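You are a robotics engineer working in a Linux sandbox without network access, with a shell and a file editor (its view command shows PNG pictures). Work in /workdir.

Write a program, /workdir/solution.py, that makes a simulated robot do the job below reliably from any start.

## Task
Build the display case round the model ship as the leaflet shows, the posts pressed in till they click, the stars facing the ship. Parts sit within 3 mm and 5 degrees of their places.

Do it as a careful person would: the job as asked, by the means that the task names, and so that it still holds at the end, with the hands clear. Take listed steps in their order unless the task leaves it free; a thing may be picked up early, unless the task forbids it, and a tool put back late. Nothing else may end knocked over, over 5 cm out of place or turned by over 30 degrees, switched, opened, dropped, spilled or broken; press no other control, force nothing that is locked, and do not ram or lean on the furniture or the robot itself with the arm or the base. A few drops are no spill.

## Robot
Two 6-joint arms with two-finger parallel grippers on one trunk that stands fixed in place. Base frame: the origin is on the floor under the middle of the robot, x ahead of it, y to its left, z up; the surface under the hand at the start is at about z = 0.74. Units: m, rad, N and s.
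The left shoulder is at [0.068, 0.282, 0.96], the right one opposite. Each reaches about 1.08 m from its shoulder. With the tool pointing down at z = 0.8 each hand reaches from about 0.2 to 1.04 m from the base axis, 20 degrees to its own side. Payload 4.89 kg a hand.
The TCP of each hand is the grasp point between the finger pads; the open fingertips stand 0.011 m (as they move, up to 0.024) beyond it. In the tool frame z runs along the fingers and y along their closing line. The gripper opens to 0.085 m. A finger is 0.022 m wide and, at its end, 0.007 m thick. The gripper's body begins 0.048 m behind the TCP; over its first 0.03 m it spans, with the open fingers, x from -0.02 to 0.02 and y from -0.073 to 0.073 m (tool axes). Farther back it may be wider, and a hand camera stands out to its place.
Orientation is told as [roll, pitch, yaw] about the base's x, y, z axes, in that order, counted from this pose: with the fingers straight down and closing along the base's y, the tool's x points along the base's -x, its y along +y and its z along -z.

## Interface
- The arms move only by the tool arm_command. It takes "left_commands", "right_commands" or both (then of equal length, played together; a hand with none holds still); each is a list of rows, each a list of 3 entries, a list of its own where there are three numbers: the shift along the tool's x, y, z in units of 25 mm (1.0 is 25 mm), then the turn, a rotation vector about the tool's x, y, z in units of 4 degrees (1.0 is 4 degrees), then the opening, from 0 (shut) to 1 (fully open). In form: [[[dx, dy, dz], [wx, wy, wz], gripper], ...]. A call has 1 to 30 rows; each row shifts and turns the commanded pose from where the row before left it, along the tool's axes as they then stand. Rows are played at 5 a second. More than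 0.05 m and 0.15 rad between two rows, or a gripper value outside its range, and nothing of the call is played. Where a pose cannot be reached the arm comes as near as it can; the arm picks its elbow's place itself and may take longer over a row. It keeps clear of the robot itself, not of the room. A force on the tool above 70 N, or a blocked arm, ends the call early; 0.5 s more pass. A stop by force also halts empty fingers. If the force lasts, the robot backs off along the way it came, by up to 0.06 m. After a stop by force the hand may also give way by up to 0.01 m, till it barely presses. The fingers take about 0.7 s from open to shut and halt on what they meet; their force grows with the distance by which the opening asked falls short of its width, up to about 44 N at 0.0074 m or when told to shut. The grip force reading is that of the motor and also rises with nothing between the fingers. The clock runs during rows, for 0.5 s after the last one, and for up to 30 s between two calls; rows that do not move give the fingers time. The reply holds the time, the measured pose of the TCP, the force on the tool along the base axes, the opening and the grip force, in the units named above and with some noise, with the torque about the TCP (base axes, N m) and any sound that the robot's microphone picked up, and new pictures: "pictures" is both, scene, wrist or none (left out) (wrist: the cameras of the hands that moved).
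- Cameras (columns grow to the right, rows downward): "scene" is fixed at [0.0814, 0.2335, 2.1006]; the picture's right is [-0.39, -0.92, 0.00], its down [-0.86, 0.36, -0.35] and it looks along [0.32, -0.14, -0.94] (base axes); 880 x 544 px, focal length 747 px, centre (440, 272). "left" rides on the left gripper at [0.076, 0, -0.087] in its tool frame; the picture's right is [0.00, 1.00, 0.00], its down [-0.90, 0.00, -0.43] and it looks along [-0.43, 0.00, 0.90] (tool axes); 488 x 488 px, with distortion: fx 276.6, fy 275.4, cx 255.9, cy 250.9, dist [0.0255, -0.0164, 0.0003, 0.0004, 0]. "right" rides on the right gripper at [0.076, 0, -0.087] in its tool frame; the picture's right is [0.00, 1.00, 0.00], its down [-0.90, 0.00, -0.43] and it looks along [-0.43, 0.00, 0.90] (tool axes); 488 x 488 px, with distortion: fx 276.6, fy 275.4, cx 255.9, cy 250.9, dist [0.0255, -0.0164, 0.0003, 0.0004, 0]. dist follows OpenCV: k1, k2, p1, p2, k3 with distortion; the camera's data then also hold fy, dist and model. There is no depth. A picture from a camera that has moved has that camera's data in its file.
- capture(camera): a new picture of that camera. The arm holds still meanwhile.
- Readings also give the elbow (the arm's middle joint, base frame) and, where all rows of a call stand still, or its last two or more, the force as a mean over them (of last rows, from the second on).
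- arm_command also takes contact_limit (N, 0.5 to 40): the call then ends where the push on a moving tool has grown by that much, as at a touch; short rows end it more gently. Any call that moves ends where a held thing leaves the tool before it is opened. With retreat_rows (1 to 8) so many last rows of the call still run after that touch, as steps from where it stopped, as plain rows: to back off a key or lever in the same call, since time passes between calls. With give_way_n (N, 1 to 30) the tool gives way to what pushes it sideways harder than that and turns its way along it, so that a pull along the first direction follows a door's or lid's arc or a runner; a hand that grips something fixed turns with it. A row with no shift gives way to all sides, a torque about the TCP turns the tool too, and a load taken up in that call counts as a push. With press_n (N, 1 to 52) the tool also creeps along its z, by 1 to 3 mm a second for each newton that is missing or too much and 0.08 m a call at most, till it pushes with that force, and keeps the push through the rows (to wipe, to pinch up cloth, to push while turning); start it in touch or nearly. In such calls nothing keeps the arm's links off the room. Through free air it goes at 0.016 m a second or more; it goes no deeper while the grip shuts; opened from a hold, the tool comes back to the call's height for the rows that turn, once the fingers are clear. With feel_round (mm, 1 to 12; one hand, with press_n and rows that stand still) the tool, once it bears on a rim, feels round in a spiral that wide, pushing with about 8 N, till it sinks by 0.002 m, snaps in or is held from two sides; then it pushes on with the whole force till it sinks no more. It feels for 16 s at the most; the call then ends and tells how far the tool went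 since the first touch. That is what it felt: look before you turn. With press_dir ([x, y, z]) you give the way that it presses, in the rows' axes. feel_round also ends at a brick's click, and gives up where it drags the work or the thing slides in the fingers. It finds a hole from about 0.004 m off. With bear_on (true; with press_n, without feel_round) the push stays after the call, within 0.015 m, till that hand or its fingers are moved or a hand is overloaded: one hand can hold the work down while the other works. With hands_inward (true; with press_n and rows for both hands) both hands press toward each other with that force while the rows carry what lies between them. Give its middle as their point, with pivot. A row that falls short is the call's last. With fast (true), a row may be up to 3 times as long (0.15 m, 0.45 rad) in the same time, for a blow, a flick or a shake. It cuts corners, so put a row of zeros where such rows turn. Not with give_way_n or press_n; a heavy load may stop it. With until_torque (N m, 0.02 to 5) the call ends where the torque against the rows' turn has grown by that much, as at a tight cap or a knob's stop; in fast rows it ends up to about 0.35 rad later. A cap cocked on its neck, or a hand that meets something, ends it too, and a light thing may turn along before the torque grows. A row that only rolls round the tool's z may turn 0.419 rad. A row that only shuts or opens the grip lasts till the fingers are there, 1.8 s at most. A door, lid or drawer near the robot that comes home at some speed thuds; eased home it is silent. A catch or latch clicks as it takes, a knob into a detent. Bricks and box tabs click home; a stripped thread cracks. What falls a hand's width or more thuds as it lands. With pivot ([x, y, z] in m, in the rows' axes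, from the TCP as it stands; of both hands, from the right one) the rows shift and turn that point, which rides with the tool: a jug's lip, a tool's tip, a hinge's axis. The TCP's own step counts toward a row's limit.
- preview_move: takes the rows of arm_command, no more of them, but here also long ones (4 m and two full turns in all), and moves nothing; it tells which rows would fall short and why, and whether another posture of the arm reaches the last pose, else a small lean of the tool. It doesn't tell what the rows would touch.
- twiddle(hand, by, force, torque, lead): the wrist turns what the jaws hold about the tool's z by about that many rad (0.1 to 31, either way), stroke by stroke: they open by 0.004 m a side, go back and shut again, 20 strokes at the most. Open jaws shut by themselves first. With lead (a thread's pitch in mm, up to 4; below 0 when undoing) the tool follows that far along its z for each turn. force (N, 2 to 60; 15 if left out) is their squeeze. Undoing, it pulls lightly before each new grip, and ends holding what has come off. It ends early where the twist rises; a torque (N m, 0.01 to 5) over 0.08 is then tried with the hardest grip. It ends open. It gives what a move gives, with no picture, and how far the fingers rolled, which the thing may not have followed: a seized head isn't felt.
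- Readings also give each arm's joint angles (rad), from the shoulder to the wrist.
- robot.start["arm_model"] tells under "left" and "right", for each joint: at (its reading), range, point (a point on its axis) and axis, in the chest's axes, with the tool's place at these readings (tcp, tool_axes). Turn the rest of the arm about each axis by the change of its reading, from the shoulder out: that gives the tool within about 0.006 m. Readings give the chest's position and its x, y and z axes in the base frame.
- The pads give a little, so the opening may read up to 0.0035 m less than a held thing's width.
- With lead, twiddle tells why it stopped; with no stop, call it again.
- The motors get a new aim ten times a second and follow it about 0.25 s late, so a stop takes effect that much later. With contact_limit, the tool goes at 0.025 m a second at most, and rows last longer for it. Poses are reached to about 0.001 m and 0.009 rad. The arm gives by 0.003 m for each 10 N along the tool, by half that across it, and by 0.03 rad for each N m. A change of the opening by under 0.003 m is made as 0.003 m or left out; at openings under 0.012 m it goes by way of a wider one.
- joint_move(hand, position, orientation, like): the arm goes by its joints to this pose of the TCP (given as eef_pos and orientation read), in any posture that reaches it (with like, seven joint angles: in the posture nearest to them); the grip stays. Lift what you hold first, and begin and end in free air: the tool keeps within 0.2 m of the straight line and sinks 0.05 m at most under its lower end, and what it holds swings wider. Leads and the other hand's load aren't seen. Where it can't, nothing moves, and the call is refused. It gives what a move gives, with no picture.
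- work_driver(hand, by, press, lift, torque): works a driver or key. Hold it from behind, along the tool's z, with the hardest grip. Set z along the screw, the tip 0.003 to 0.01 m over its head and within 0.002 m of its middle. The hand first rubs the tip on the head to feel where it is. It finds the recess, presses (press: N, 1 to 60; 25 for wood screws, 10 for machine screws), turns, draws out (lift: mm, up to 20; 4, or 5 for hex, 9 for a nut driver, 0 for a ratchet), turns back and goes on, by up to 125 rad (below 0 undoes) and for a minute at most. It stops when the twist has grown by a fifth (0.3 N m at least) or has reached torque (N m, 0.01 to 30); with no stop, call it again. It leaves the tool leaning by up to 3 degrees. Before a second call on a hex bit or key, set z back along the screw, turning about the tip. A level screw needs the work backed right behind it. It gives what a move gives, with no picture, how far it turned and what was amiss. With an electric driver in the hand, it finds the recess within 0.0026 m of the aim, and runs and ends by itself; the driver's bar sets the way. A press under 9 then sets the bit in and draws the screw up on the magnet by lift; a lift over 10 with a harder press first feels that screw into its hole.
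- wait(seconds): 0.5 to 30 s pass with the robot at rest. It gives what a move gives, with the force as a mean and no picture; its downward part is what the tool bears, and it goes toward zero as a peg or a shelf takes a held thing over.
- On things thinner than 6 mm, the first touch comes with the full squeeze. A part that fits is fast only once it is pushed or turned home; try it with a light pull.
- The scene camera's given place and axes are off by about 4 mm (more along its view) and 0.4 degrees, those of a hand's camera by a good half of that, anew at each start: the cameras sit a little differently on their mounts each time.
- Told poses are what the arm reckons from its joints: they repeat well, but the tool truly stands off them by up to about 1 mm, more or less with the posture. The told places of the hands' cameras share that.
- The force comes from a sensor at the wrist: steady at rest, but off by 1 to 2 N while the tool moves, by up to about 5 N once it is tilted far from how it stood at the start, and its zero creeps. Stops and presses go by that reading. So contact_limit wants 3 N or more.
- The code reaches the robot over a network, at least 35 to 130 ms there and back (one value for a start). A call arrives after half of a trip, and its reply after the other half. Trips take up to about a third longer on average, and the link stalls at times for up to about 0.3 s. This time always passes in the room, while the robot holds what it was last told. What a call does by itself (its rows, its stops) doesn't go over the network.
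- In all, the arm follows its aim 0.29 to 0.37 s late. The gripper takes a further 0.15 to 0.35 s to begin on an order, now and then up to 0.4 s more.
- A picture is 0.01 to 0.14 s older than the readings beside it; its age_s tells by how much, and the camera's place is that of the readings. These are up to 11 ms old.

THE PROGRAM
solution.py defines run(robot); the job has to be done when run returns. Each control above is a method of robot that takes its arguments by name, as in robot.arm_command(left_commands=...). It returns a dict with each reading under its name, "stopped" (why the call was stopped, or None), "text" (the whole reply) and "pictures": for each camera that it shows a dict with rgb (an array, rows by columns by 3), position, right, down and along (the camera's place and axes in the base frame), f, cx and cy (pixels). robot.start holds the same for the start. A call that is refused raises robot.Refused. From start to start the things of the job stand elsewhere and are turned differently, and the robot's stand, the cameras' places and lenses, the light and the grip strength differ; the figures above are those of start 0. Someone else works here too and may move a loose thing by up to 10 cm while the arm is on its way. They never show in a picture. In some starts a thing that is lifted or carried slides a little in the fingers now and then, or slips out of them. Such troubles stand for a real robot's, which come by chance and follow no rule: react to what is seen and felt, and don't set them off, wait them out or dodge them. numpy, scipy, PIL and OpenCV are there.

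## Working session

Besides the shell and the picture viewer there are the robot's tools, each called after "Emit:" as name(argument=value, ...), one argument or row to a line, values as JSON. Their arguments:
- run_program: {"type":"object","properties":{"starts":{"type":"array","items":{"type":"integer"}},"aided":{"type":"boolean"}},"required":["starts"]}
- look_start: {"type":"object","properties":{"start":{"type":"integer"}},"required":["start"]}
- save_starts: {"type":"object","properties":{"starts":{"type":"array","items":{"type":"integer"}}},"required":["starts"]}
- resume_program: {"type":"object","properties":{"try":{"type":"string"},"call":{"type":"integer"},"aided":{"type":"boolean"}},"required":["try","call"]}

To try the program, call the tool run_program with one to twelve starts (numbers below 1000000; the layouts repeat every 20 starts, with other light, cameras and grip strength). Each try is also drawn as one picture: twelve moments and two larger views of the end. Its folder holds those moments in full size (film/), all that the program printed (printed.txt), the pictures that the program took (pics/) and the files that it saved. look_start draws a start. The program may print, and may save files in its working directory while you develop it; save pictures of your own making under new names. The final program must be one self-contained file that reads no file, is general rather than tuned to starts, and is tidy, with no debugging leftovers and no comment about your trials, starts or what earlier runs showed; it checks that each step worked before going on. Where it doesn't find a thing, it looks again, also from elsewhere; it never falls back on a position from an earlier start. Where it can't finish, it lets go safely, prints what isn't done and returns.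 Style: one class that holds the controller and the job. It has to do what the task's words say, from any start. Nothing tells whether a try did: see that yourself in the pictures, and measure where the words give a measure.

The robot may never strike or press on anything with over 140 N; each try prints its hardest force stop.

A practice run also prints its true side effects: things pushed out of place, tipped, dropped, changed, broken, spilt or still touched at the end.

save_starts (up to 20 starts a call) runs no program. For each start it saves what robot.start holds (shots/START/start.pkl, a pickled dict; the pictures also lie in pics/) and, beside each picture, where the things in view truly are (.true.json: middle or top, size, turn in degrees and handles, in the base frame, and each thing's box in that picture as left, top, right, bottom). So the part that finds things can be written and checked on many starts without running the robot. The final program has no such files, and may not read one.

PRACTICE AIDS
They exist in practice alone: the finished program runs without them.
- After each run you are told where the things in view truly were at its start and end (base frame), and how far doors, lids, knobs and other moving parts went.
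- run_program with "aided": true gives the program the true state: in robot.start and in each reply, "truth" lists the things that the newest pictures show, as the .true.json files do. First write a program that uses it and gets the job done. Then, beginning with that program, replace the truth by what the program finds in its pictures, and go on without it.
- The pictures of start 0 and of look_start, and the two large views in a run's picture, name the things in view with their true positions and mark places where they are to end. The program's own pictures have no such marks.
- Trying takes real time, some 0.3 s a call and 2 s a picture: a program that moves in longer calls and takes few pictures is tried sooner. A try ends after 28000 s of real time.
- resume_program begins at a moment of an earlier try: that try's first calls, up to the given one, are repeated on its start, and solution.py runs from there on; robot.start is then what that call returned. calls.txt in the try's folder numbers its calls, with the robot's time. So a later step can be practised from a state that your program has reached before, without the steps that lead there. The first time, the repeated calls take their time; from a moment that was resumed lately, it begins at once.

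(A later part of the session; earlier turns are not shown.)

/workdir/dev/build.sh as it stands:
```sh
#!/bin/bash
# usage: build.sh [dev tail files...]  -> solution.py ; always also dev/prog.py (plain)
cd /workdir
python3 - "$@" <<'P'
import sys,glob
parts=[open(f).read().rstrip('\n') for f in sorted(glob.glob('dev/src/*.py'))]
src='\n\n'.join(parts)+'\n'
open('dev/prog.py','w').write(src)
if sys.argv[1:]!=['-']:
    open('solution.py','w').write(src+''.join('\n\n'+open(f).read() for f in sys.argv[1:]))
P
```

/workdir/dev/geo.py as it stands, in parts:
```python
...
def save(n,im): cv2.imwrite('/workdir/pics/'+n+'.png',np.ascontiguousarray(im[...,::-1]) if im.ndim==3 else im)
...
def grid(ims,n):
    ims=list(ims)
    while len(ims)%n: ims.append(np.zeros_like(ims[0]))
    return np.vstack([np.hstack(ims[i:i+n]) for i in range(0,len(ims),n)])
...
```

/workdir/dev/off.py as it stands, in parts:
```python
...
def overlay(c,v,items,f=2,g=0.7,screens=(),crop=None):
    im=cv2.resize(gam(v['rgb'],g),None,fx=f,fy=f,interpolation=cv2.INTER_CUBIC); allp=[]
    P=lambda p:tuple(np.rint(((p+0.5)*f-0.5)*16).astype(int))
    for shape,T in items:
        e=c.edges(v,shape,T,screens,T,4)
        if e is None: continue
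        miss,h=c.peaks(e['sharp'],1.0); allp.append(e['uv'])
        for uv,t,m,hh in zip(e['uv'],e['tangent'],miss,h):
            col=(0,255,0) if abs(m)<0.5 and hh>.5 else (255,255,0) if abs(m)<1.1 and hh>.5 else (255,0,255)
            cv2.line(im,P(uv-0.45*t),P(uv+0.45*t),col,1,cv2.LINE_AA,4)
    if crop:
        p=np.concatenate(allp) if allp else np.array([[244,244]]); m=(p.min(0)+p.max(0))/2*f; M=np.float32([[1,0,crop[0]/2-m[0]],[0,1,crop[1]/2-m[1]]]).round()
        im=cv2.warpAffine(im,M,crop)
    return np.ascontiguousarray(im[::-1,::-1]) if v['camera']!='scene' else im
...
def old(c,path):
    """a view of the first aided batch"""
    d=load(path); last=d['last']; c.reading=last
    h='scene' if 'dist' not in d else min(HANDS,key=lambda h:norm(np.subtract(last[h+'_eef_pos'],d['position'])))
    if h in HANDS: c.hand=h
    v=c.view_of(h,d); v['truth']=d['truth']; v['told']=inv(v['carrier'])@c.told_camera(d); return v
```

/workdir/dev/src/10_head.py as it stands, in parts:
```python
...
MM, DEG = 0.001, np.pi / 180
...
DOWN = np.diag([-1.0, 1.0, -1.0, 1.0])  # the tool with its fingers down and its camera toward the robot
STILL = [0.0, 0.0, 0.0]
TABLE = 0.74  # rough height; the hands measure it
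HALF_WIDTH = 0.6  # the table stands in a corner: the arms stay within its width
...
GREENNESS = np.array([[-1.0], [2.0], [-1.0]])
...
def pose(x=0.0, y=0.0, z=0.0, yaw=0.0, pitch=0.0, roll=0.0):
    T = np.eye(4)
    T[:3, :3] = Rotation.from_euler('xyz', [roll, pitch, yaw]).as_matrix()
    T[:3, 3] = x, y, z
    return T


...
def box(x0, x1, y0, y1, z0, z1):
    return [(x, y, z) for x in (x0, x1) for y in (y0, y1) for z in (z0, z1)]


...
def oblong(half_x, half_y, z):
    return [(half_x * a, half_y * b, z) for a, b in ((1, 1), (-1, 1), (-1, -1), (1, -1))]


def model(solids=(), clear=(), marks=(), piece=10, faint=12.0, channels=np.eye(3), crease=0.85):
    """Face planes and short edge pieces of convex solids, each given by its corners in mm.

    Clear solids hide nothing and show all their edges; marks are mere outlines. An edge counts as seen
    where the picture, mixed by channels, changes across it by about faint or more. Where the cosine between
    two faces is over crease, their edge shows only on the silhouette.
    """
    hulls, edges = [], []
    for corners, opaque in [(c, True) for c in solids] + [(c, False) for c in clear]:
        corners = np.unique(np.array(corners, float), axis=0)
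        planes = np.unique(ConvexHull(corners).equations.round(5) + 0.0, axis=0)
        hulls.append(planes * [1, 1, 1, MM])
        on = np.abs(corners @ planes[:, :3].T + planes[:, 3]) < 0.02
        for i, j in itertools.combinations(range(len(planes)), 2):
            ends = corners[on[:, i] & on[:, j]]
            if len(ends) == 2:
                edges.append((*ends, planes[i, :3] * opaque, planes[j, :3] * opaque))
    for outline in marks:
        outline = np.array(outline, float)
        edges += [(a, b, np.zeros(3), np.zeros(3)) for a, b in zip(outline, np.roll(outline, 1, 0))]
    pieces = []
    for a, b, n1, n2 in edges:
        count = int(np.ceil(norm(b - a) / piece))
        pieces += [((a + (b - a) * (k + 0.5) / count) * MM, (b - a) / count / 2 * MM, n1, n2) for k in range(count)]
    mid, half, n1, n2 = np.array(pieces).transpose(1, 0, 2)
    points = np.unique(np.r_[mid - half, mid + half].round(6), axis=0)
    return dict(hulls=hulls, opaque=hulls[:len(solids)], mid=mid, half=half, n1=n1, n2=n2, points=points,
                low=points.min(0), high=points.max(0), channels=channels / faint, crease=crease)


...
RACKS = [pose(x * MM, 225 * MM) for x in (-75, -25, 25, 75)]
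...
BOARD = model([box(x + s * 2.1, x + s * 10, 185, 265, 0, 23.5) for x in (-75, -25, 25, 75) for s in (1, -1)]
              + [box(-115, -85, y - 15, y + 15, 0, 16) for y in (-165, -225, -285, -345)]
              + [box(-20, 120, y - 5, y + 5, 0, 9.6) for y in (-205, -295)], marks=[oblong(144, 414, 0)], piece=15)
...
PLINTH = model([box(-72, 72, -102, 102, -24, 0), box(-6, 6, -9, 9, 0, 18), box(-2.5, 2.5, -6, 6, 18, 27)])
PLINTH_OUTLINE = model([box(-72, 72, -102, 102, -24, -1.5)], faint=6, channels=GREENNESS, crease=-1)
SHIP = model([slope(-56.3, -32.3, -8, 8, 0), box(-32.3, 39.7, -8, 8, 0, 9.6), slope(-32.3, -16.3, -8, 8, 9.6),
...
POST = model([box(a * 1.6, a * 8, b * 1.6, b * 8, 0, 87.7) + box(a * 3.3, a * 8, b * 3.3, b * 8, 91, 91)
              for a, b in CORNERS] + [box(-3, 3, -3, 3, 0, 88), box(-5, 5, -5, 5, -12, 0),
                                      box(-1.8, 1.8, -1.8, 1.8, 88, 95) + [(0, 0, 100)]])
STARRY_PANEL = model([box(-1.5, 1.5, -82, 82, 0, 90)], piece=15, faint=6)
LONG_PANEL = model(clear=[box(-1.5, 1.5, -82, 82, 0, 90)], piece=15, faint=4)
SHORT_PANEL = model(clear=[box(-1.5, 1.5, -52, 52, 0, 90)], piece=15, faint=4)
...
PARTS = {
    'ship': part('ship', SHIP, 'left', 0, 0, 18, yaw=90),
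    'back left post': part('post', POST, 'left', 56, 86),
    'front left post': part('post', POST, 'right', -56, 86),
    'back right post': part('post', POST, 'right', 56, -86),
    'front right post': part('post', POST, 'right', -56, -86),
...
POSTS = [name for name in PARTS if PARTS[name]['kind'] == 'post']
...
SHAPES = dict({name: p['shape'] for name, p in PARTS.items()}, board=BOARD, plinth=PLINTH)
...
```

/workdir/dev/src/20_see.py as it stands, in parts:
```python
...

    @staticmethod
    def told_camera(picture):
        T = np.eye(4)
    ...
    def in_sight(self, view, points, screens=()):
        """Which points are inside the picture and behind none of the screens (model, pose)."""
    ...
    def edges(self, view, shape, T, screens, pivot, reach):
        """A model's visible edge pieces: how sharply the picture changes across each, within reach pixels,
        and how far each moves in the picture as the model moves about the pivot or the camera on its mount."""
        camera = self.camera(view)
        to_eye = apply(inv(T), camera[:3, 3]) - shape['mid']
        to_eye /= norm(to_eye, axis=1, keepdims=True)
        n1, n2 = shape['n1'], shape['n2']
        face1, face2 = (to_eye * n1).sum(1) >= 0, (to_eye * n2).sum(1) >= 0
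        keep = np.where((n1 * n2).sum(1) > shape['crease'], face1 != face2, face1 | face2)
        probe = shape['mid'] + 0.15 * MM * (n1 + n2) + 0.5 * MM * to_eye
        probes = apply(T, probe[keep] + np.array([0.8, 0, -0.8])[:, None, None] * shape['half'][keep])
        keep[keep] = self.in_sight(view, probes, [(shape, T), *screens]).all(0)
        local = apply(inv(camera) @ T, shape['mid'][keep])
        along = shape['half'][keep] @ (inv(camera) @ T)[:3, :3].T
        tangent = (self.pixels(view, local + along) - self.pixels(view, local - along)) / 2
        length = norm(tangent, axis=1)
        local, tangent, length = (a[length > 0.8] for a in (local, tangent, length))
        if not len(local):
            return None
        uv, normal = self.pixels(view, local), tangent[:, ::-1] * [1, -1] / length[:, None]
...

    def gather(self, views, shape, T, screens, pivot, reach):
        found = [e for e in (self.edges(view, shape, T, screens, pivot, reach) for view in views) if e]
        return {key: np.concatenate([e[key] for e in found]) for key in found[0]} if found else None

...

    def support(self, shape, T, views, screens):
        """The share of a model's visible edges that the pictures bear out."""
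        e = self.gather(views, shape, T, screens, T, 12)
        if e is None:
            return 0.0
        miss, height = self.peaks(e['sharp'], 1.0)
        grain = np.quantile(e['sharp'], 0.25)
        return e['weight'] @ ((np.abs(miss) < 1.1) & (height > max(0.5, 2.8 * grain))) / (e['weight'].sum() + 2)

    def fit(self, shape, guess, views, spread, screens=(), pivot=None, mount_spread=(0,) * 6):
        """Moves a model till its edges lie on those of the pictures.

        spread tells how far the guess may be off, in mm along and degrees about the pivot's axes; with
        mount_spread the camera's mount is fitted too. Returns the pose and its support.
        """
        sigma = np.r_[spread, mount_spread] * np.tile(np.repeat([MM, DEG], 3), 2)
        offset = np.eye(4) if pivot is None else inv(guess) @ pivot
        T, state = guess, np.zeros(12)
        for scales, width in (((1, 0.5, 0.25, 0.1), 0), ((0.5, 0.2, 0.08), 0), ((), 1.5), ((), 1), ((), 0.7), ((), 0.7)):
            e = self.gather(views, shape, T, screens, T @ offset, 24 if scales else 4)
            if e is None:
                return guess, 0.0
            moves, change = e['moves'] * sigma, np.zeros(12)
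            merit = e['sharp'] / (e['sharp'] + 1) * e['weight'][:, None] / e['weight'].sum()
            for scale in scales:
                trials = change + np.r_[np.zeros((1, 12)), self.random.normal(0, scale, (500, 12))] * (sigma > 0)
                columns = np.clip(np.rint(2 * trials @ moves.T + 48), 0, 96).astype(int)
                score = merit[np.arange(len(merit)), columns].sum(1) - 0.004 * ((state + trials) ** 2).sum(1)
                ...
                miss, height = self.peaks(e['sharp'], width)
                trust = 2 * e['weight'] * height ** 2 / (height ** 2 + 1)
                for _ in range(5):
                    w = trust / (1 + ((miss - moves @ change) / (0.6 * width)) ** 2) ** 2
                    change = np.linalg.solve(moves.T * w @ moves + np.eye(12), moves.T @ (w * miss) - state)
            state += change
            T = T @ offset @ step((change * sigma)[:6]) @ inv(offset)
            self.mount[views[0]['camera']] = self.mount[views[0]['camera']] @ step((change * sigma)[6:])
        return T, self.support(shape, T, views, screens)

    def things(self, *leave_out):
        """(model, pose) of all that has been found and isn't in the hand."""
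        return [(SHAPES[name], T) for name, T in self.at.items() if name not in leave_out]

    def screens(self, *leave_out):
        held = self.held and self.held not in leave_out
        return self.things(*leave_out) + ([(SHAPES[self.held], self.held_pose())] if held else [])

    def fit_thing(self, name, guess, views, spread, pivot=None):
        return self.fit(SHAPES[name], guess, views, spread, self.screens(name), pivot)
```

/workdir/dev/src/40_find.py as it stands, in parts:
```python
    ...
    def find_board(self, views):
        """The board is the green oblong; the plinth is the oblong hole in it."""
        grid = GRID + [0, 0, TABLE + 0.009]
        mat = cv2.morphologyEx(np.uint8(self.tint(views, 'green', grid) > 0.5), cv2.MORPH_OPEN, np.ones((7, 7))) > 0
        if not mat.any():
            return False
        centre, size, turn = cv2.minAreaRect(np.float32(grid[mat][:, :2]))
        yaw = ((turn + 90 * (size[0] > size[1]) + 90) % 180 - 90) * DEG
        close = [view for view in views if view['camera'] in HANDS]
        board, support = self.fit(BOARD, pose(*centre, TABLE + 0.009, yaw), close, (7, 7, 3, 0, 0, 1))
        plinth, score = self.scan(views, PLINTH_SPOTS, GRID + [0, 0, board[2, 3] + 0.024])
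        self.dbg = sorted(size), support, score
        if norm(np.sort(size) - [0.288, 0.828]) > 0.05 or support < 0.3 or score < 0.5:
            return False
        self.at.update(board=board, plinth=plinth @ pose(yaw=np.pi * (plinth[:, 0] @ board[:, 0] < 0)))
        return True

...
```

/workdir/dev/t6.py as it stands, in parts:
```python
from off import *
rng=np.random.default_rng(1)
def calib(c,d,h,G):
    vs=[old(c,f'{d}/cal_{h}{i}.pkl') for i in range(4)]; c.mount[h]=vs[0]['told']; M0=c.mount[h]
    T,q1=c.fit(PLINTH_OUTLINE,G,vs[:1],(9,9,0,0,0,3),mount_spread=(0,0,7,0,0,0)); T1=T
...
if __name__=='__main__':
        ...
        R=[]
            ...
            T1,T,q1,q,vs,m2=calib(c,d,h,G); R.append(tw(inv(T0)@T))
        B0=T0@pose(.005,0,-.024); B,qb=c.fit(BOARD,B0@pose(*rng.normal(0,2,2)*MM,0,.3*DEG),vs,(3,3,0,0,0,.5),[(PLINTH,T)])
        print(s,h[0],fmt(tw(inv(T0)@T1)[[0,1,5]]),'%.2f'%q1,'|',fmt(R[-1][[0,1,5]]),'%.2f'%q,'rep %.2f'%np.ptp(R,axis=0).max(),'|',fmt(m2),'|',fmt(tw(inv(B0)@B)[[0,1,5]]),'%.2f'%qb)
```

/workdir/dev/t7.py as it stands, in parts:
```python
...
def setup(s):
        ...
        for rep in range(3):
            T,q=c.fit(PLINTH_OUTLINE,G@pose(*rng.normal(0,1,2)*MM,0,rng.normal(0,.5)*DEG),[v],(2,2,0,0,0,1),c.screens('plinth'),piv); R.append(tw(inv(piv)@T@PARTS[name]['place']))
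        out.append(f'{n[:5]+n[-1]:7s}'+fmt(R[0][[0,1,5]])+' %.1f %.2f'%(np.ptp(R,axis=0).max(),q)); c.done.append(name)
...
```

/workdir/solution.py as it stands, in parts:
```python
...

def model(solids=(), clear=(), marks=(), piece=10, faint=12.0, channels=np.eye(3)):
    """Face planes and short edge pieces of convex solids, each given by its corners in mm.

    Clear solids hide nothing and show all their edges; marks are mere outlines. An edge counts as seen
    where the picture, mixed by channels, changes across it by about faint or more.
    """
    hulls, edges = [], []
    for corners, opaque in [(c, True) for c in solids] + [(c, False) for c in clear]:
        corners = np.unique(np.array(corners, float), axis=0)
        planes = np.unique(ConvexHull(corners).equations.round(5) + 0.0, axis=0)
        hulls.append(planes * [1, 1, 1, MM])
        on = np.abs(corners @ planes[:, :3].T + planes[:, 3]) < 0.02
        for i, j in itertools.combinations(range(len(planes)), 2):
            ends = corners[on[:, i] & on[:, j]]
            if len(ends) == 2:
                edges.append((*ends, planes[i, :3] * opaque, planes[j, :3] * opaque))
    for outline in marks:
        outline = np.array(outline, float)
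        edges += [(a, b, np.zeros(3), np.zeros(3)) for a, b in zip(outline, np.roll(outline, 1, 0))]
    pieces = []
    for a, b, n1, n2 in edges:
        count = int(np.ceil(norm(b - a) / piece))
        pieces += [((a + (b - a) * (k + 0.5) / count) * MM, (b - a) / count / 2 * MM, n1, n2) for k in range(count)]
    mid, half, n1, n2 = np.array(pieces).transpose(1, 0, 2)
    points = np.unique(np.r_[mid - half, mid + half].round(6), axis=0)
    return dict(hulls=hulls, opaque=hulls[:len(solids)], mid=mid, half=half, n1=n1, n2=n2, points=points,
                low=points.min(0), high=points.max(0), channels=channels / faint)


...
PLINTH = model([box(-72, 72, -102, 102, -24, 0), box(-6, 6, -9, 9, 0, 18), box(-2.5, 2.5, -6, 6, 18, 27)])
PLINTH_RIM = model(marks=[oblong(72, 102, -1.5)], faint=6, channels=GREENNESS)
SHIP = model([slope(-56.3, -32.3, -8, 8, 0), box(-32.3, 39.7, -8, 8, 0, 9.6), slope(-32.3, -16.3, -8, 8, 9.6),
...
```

View /workdir/pics/a.png

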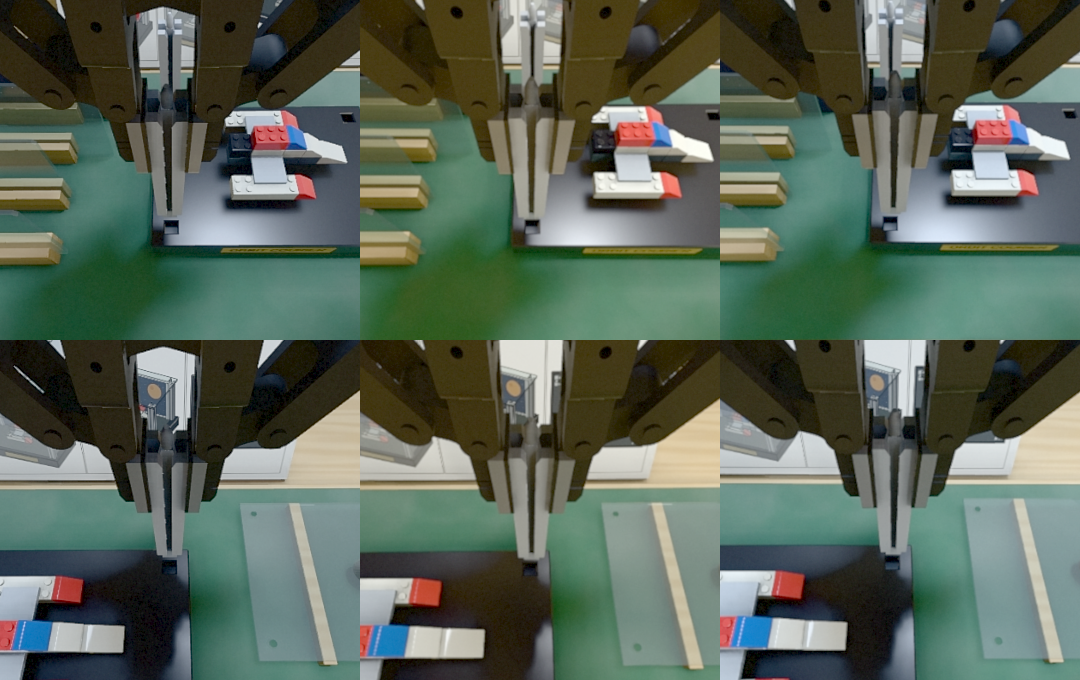

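```bash
cd /workdir/dev; python3 - <<'EOF'
p='src/10_head.py'; s=open(p).read()
s=s.replace(", channels=np.eye(3), crease=0.85):",", channels=np.eye(3)):")
s=s.replace('''    where the picture, mixed by channels, changes across it by about faint or more. Where the cosine between
    two faces is over crease, their edge shows only on the silhouette.
''','''    where the picture, mixed by channels, changes across it by about faint or more.
''')
s=s.replace("channels=channels / faint, crease=crease)","channels=channels / faint)")
s=s.replace("PLINTH_OUTLINE = model([box(-72, 72, -102, 102, -24, -1.5)], faint=6, channels=GREENNESS, crease=-1)","PLINTH_RIM = model(marks=[oblong(72, 102, -1.5)], faint=6, channels=GREENNESS)")
open(p,'w').write(s)
p='src/20_see.py'; s=open(p).read()
s=s.replace("shape['crease']","0.85")
open(p,'w').write(s)
EOF
sed -i 's/PLINTH_OUTLINE/PLINTH_RIM/g' t6.py t7.py; ./build.sh -; python3 t6.py | cut -c1-140; python3 t7.py
```

```text
1 l   -1.4    0.3    0.1 0.97 |    0.1    0.1    0.1 0.99 rep 0.00 |   -0.4    1.5    1.4    0.0    0.0    0.0 |    0.1    0.1    0.0 0.82
1 r   -1.0    1.5    0.1 0.97 |    0.5   -0.9    0.1 0.98 rep 0.00 |   -2.9    0.8    0.0   -0.1    0.1    0.1 |    0.8   -0.9    0.0 0.78
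2 l    1.0    1.5   -0.1 0.96 |   -0.1   -0.2   -0.1 0.99 rep 0.01 |   -2.4   -2.5    1.5   -0.3    0.1    0.1 |    0.1   -0.7   -0.2 0.80
2 r   -1.2   -0.0   -0.1 0.97 |    0.1   -0.6   -0.1 0.98 rep 0.00 |   -1.2   -0.1   -1.4   -0.2    0.1    0.1 |    0.3   -0.9   -0.1 0.81
7 l    2.1    1.0    0.1 0.97 |   -0.0    0.0    0.0 0.99 rep 0.00 |   -1.7   -2.2   -2.4   -0.1    0.1    0.1 |   -0.1   -0.2   -0.0 0.79
7 r    1.0   -3.0   -0.0 0.93 |    0.0   -0.0    0.0 0.99 rep 0.00 |    1.4    0.2  -12.9    0.2    0.3    0.1 |    0.3   -0.1    0.0 0.77
9 l   -1.8   -1.4    0.1 0.97 |   -0.0   -0.4    0.2 0.99 rep 0.00 |    2.7    1.8   -0.0    0.1   -0.3   -0.2 |    0.0   -0.5    0.2 0.83
9 r   -3.3   -0.7    0.1 0.97 |   -0.3    0.1    0.1 0.99 rep 0.00 |    0.3    1.6    5.3   -0.2    0.1    0.0 |   -0.2    0.1    0.1 0.81
14 l   -1.3   -2.2    0.1 0.95 |   -0.0   -0.3   -0.0 0.99 rep 0.00 |    0.5   -0.4   -2.1   -0.3    0.2    0.1 |    0.0   -0.4   -0.0 0.82
14 r    3.2   -0.2   -0.2 0.96 |    0.0    0.6   -0.2 0.99 rep 0.00 |    0.1   -2.3    3.8    0.1    0.1    0.1 |    0.3    0.6   -0.3 0.79
16 l   -3.1    0.9   -0.0 0.97 |   -0.0   -0.6   -0.0 0.96 rep 0.00 |   -2.0    1.7    1.7   -0.2    0.1    0.1 |    0.2   -0.7   -0.0 0.81
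16 r   -0.5   -2.2    0.1 0.97 |   -0.2   -0.1    0.2 0.99 rep 0.00 |    1.8   -0.1    3.3   -0.1    0.1    0.0 |   -0.0   -0.5    0.2 0.81
start 1
   ship_r    0.1    0.0    0.1 0.0 0.96 | post_0    0.3   -0.4    0.0 0.0 0.96 | post_1    0.0    0.1   -0.0 0.1 0.96 | post_2   -0.7    0.5   -0.0 0.0 0.96
   post_3    0.0    0.5    0.2 0.1 0.95 | panel0   -0.1   -0.6   -0.1 0.1 0.96 | panel1    0.3    0.1    0.0 0.1 0.96 | panel2    0.4    0.1    0.0 0.1 0.94
   panel3   -0.0    0.1   -0.1 0.1 0.95 | coverr   -0.3   -0.2   -0.1 0.1 0.77
start 2
   ship_r    0.2   -0.1   -0.0 0.0 0.96 | post_0    0.1    1.0    0.0 0.1 0.97 | post_1    0.0   -0.4   -0.0 0.1 0.96 | post_2    0.1    0.7    0.1 0.1 0.96
   post_3   -0.1    0.0   -0.0 0.4 0.95 | panel0   -0.2    0.3    0.0 0.4 0.97 | panel1    0.1   -0.1   -0.1 0.1 0.96 | panel2    0.6    0.8    0.5 1.8 0.87
   panel3   -0.6    0.1   -0.0 0.1 0.95 | coverr    0.0    0.5    0.2 0.0 0.88
start 9
   ship_r    0.3   -0.1    0.0 0.0 0.96 | post_0    0.5    0.8   -0.0 0.1 0.93 | post_1    0.6    0.5   -0.1 0.1 0.96 | post_2   -0.1    0.3    0.0 0.0 0.96
   post_3    0.6    1.2   -0.0 1.1 0.79 | panel0    0.1    0.3    0.1 0.1 0.95 | panel1    0.3    0.7   -0.1 0.0 0.96 | panel2    0.7   -0.2    0.0 0.1 0.94
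   panel3    0.3    0.7   -0.0 0.1 0.91 | coverr    0.1   -0.3   -0.1 0.2 0.83
start 14
   ship_r    0.4   -0.1    0.1 0.0 0.96 | post_0    0.1    0.1    0.1 0.0 0.96 | post_1    0.3    0.5   -0.3 0.1 0.96 | post_2    0.3    0.1   -0.1 0.0 0.96
   post_3    0.8    2.0   -0.3 1.6 0.74 | panel0    0.8    0.2    0.2 0.1 0.95 | panel1    0.2   -0.6    0.1 0.1 0.94 | panel2    0.7    0.0    0.1 0.6 0.90
   panel3    0.0    0.3   -0.2 0.1 0.96 | coverr   -0.0    0.2   -0.0 0.0 0.86
start 16
   ship_r    0.2    0.0   -0.0 0.0 0.96 | post_0   -0.0    0.4   -0.1 0.1 0.96 | post_1    0.4    0.7   -0.0 0.0 0.96 | post_2   -0.4    0.4   -0.1 0.1 0.96
   post_3    0.0    0.4    0.1 0.2 0.95 | panel0    0.7   -0.2   -0.0 0.2 0.97 | panel1   -0.4    0.1    0.0 0.0 0.96 | panel2   -0.0    0.2    0.2 0.0 0.96
   panel3   -0.0    0.3    0.0 0.0 0.91 | coverr   -0.2    0.4    0.1 0.0 0.86
```

```bash
cd /workdir/dev; python3 - <<'EOF'
from t7 import *
ims=[]
for s,n in ((14,'post_over3'),(9,'post_over3'),(2,'panel_over2')):
    c,d,P,V,T0=setup(s); v=old(c,f'{d}/{n}.pkl'); h=v['camera']; t=tr(v,'black plinth')[0]; G=P[h]@inv(T0)@pose(*t['centre'][:2],0.773,(t['yaw']+90)*DEG)
    T,q=c.fit(PLINTH_RIM,G,[v],(2,2,0,0,0,1))
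    ims.append(overlay(c,v,[(PLINTH_RIM,T)],f=2,g=0.5)[170:600,180:700] if n[1]=='o' else overlay(c,v,[(PLINTH_RIM,T)],f=2,g=0.5)[270:700,380:900])
save('a',grid(ims,3))
EOF
```

```text
(no output)
```

View /workdir/pics/a.png

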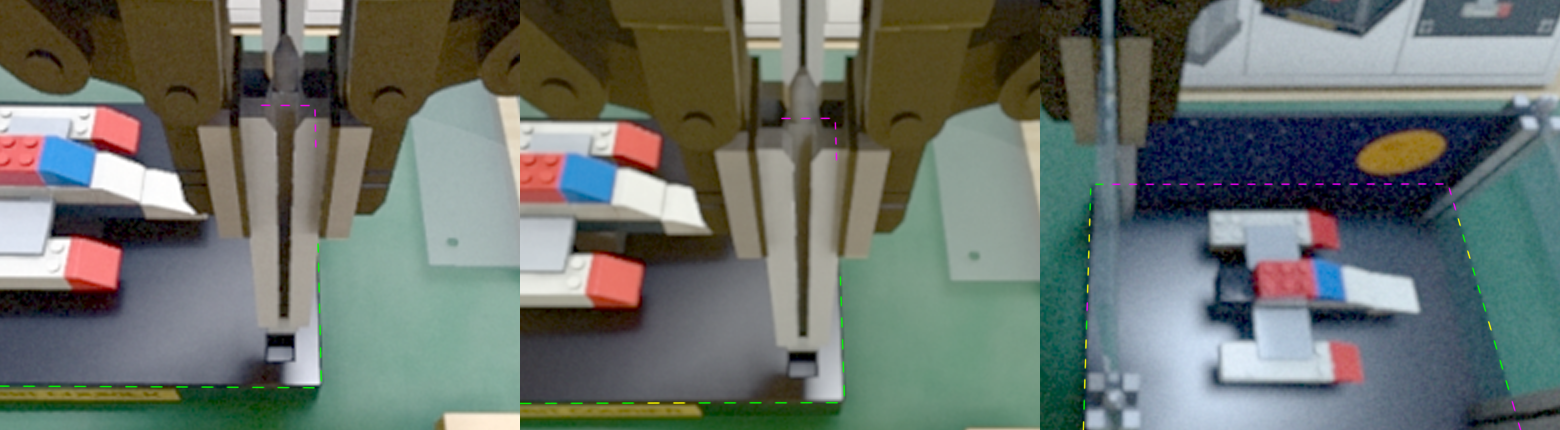

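```bash
cd /workdir/dev; python3 - <<'EOF'
p='src/20_see.py'; s=open(p).read()
a=s.index('    def gather('); b=s.index('    @staticmethod\n    def peaks')
s=s[:a]+'''    def gather(self, views, group, T, screens, pivot, reach):
        members = [(shape, T @ within) for shape, within in group]
        found = [self.edges(view, *member, [*members, *screens], pivot, reach) for view in views for member in members]
        found = [e for e in found if e]
        return {key: np.concatenate([e[key] for e in found]) for key in found[0]} if found else None

'''+s[b:]
s=s.replace("self.in_sight(view, probes, [(shape, T), *screens])","self.in_sight(view, probes, screens)")
s=s.replace("def support(self, shape, T, views, screens):","def support(self, group, T, views, screens):").replace("self.gather(views, shape, T, screens, T, 12)","self.gather(views, group, T, screens, T, 12)").replace("The share of a model's visible edges","The share of a group's visible edges")
s=s.replace("def fit(self, shape, guess,","def fit(self, group, guess,").replace("Moves a model till its edges lie on those of the pictures.","Moves a group [(model, pose in the group)] till its edges lie on those of the pictures.")
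s=s.replace("self.gather(views, shape, T, screens, T @ offset,","self.gather(views, group, T, screens, T @ offset,").replace("return T, self.support(shape, T, views, screens)","return T, self.support(group, T, views, screens)")
s=s.replace("return self.fit(SHAPES[name], guess,","return self.fit([(SHAPES[name], HERE)], guess,")
open(p,'w').write(s)
p='src/10_head.py'; s=open(p).read()
s=s.replace("STILL = [0.0, 0.0, 0.0]\n","HERE = np.eye(4)\nSTILL = [0.0, 0.0, 0.0]\n")
open(p,'w').write(s)
p='off.py'; s=open(p).read()
s=s.replace("e=c.edges(v,shape,T,screens,T,4)","e=c.edges(v,shape,T,[*items,*screens],T,4)")
open(p,'w').write(s)
p='t6.py'; s=open(p).read()
s=s.replace("c.fit(PLINTH_RIM,","c.fit([(PLINTH_RIM,HERE)],").replace("c.fit(BOARD,","c.fit([(BOARD,HERE)],")
open(p,'w').write(s)
p='t7.py'; s=open(p).read()
s=s.replace("c.fit(PLINTH_RIM,G@","c.fit([(PLINTH_RIM,HERE)]+[(POST,PARTS[m]['place']) for m in c.done if m in POSTS],G@").replace("c.screens('plinth'),piv)","c.screens('plinth',*POSTS),piv)")
open(p,'w').write(s)
EOF
sed -i 's/self.fit(BOARD,/self.fit([(BOARD, HERE)],/' src/40_find.py; ./build.sh -; python3 t7.py; cat > t8.py <<'EOF'
from t7 import *
for s in (1,2,7,9,14,16):
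    c,d,P,V,T0=setup(s); c.at['plinth']=P['left']; B,_=c.fit([(BOARD,HERE)],c.at['board'],V['left'],(3,3,0,0,0,.5)); c.at['board']=B
    for label,vs in (('cal',V['left']),('pre',[old(c,f'{d}/panel_pre0.pkl')])):
        print(s,label,' | '.join(' '.join('%.2f'%c.fit([(sh,HERE)],B@R,vs,(.7,2,.3,0,.5,.3),c.things())[1] for sh in (SHORT_PANEL,LONG_PANEL,STARRY_PANEL)) for R in RACKS))
EOF
python3 t8.py
```

```text
start 1
   ship_r    0.1    0.0    0.1 0.0 0.96 | post_0    0.2   -0.3    0.1 0.0 0.95 | post_1    0.1    0.0   -0.1 0.1 0.77 | post_2   -0.7    0.5   -0.0 0.0 0.89
   post_3   -0.1    0.5    0.1 0.0 0.82 | panel0   -0.3   -0.6   -0.1 0.0 0.93 | panel1    0.2    0.1    0.0 0.0 0.88 | panel2    0.2   -0.2   -0.1 0.1 0.89
   panel3   -0.0    0.0   -0.1 0.0 0.88 | coverr   -0.3   -0.1   -0.1 0.1 0.75
start 2
   ship_r    0.2   -0.1   -0.0 0.0 0.96 | post_0    0.1    1.0    0.0 0.1 0.95 | post_1   -0.0   -0.4    0.0 0.1 0.74 | post_2    0.1    0.7    0.0 0.1 0.88
   post_3    0.3    0.2    0.2 0.1 0.79 | panel0   -0.3    0.7    0.1 0.0 0.85 | panel1    0.3   -0.0   -0.1 0.0 0.82 | panel2    0.4   -0.6   -0.1 0.2 0.76
   panel3   -0.3    0.2   -0.0 0.0 0.72 | coverr    0.1    0.9    0.1 0.0 0.80
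start 9
   ship_r    0.3   -0.1    0.0 0.0 0.96 | post_0    0.5    0.8   -0.0 0.1 0.90 | post_1    0.6    0.4   -0.1 0.1 0.78 | post_2   -0.1    0.3    0.0 0.0 0.89
   post_3    0.5    1.0   -0.1 0.2 0.70 | panel0    0.0    0.1    0.0 0.0 0.94 | panel1    0.4    0.5   -0.0 0.0 0.88 | panel2    0.6   -0.3   -0.0 0.0 0.88
   panel3    0.3    0.7   -0.1 0.0 0.85 | coverr    0.1   -0.2   -0.1 0.0 0.71
start 14
   ship_r    0.4   -0.1    0.1 0.0 0.96 | post_0    0.1    0.1    0.1 0.0 0.95 | post_1    0.3    0.4   -0.3 0.0 0.72 | post_2    0.3    0.1   -0.1 0.0 0.86
   post_3    0.8    0.4   -0.2 0.1 0.63 | panel0    0.5    0.2    0.1 0.0 0.91 | panel1    0.2   -0.2    0.0 0.1 0.84 | panel2    0.4    0.0   -0.1 0.1 0.80
   panel3    0.1    0.3   -0.2 0.0 0.72 | coverr   -0.1   -0.1   -0.2 0.0 0.78
start 16
   ship_r    0.2    0.0   -0.0 0.0 0.96 | post_0   -0.0    0.4   -0.1 0.0 0.95 | post_1    0.3    0.7    0.0 0.0 0.85 | post_2   -0.4    0.4   -0.2 0.0 0.89
   post_3    0.1    0.3    0.1 0.1 0.76 | panel0    0.4   -0.3   -0.0 0.1 0.93 | panel1   -0.4    0.0    0.1 0.0 0.86 | panel2   -0.2    0.0    0.0 0.0 0.81
   panel3    0.1    0.2    0.1 0.0 0.83 | coverr   -0.2    0.4    0.1 0.0 0.76
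1 cal 0.29 0.34 0.30 | 0.55 0.37 0.34 | 0.24 0.60 0.65 | 0.29 0.58 0.72
1 pre 0.71 0.24 0.08 | 0.65 0.55 0.43 | 0.44 0.79 0.87 | 0.48 0.50 0.78
2 cal 0.59 0.23 0.26 | 0.47 0.40 0.32 | 0.21 0.47 0.52 | 0.22 0.48 0.57
2 pre 0.49 0.14 0.27 | 0.65 0.61 0.68 | 0.48 0.88 0.91 | 0.40 0.55 0.72
7 cal 0.32 0.10 0.13 | 0.63 0.41 0.34 | 0.39 0.58 0.64 | 0.20 0.56 0.70
7 pre 0.66 0.31 0.40 | 0.78 0.49 0.59 | 0.51 0.84 0.91 | 0.56 0.58 0.80
9 cal 0.42 0.28 0.13 | 0.57 0.36 0.21 | 0.36 0.61 0.57 | 0.29 0.54 0.71
9 pre 0.77 0.28 0.27 | 0.72 0.40 0.30 | 0.51 0.90 0.91 | 0.53 0.56 0.80
14 cal 0.44 0.33 0.13 | 0.40 0.38 0.29 | 0.20 0.51 0.62 | 0.25 0.38 0.55
14 pre 0.68 0.45 0.36 | 0.67 0.36 0.39 | 0.54 0.84 0.91 | 0.66 0.64 0.82
16 cal 0.35 0.35 0.16 | 0.57 0.30 0.15 | 0.16 0.61 0.62 | 0.15 0.45 0.59
16 pre 0.70 0.46 0.20 | 0.68 0.43 0.42 | 0.49 0.84 0.91 | 0.57 0.59 0.79
```

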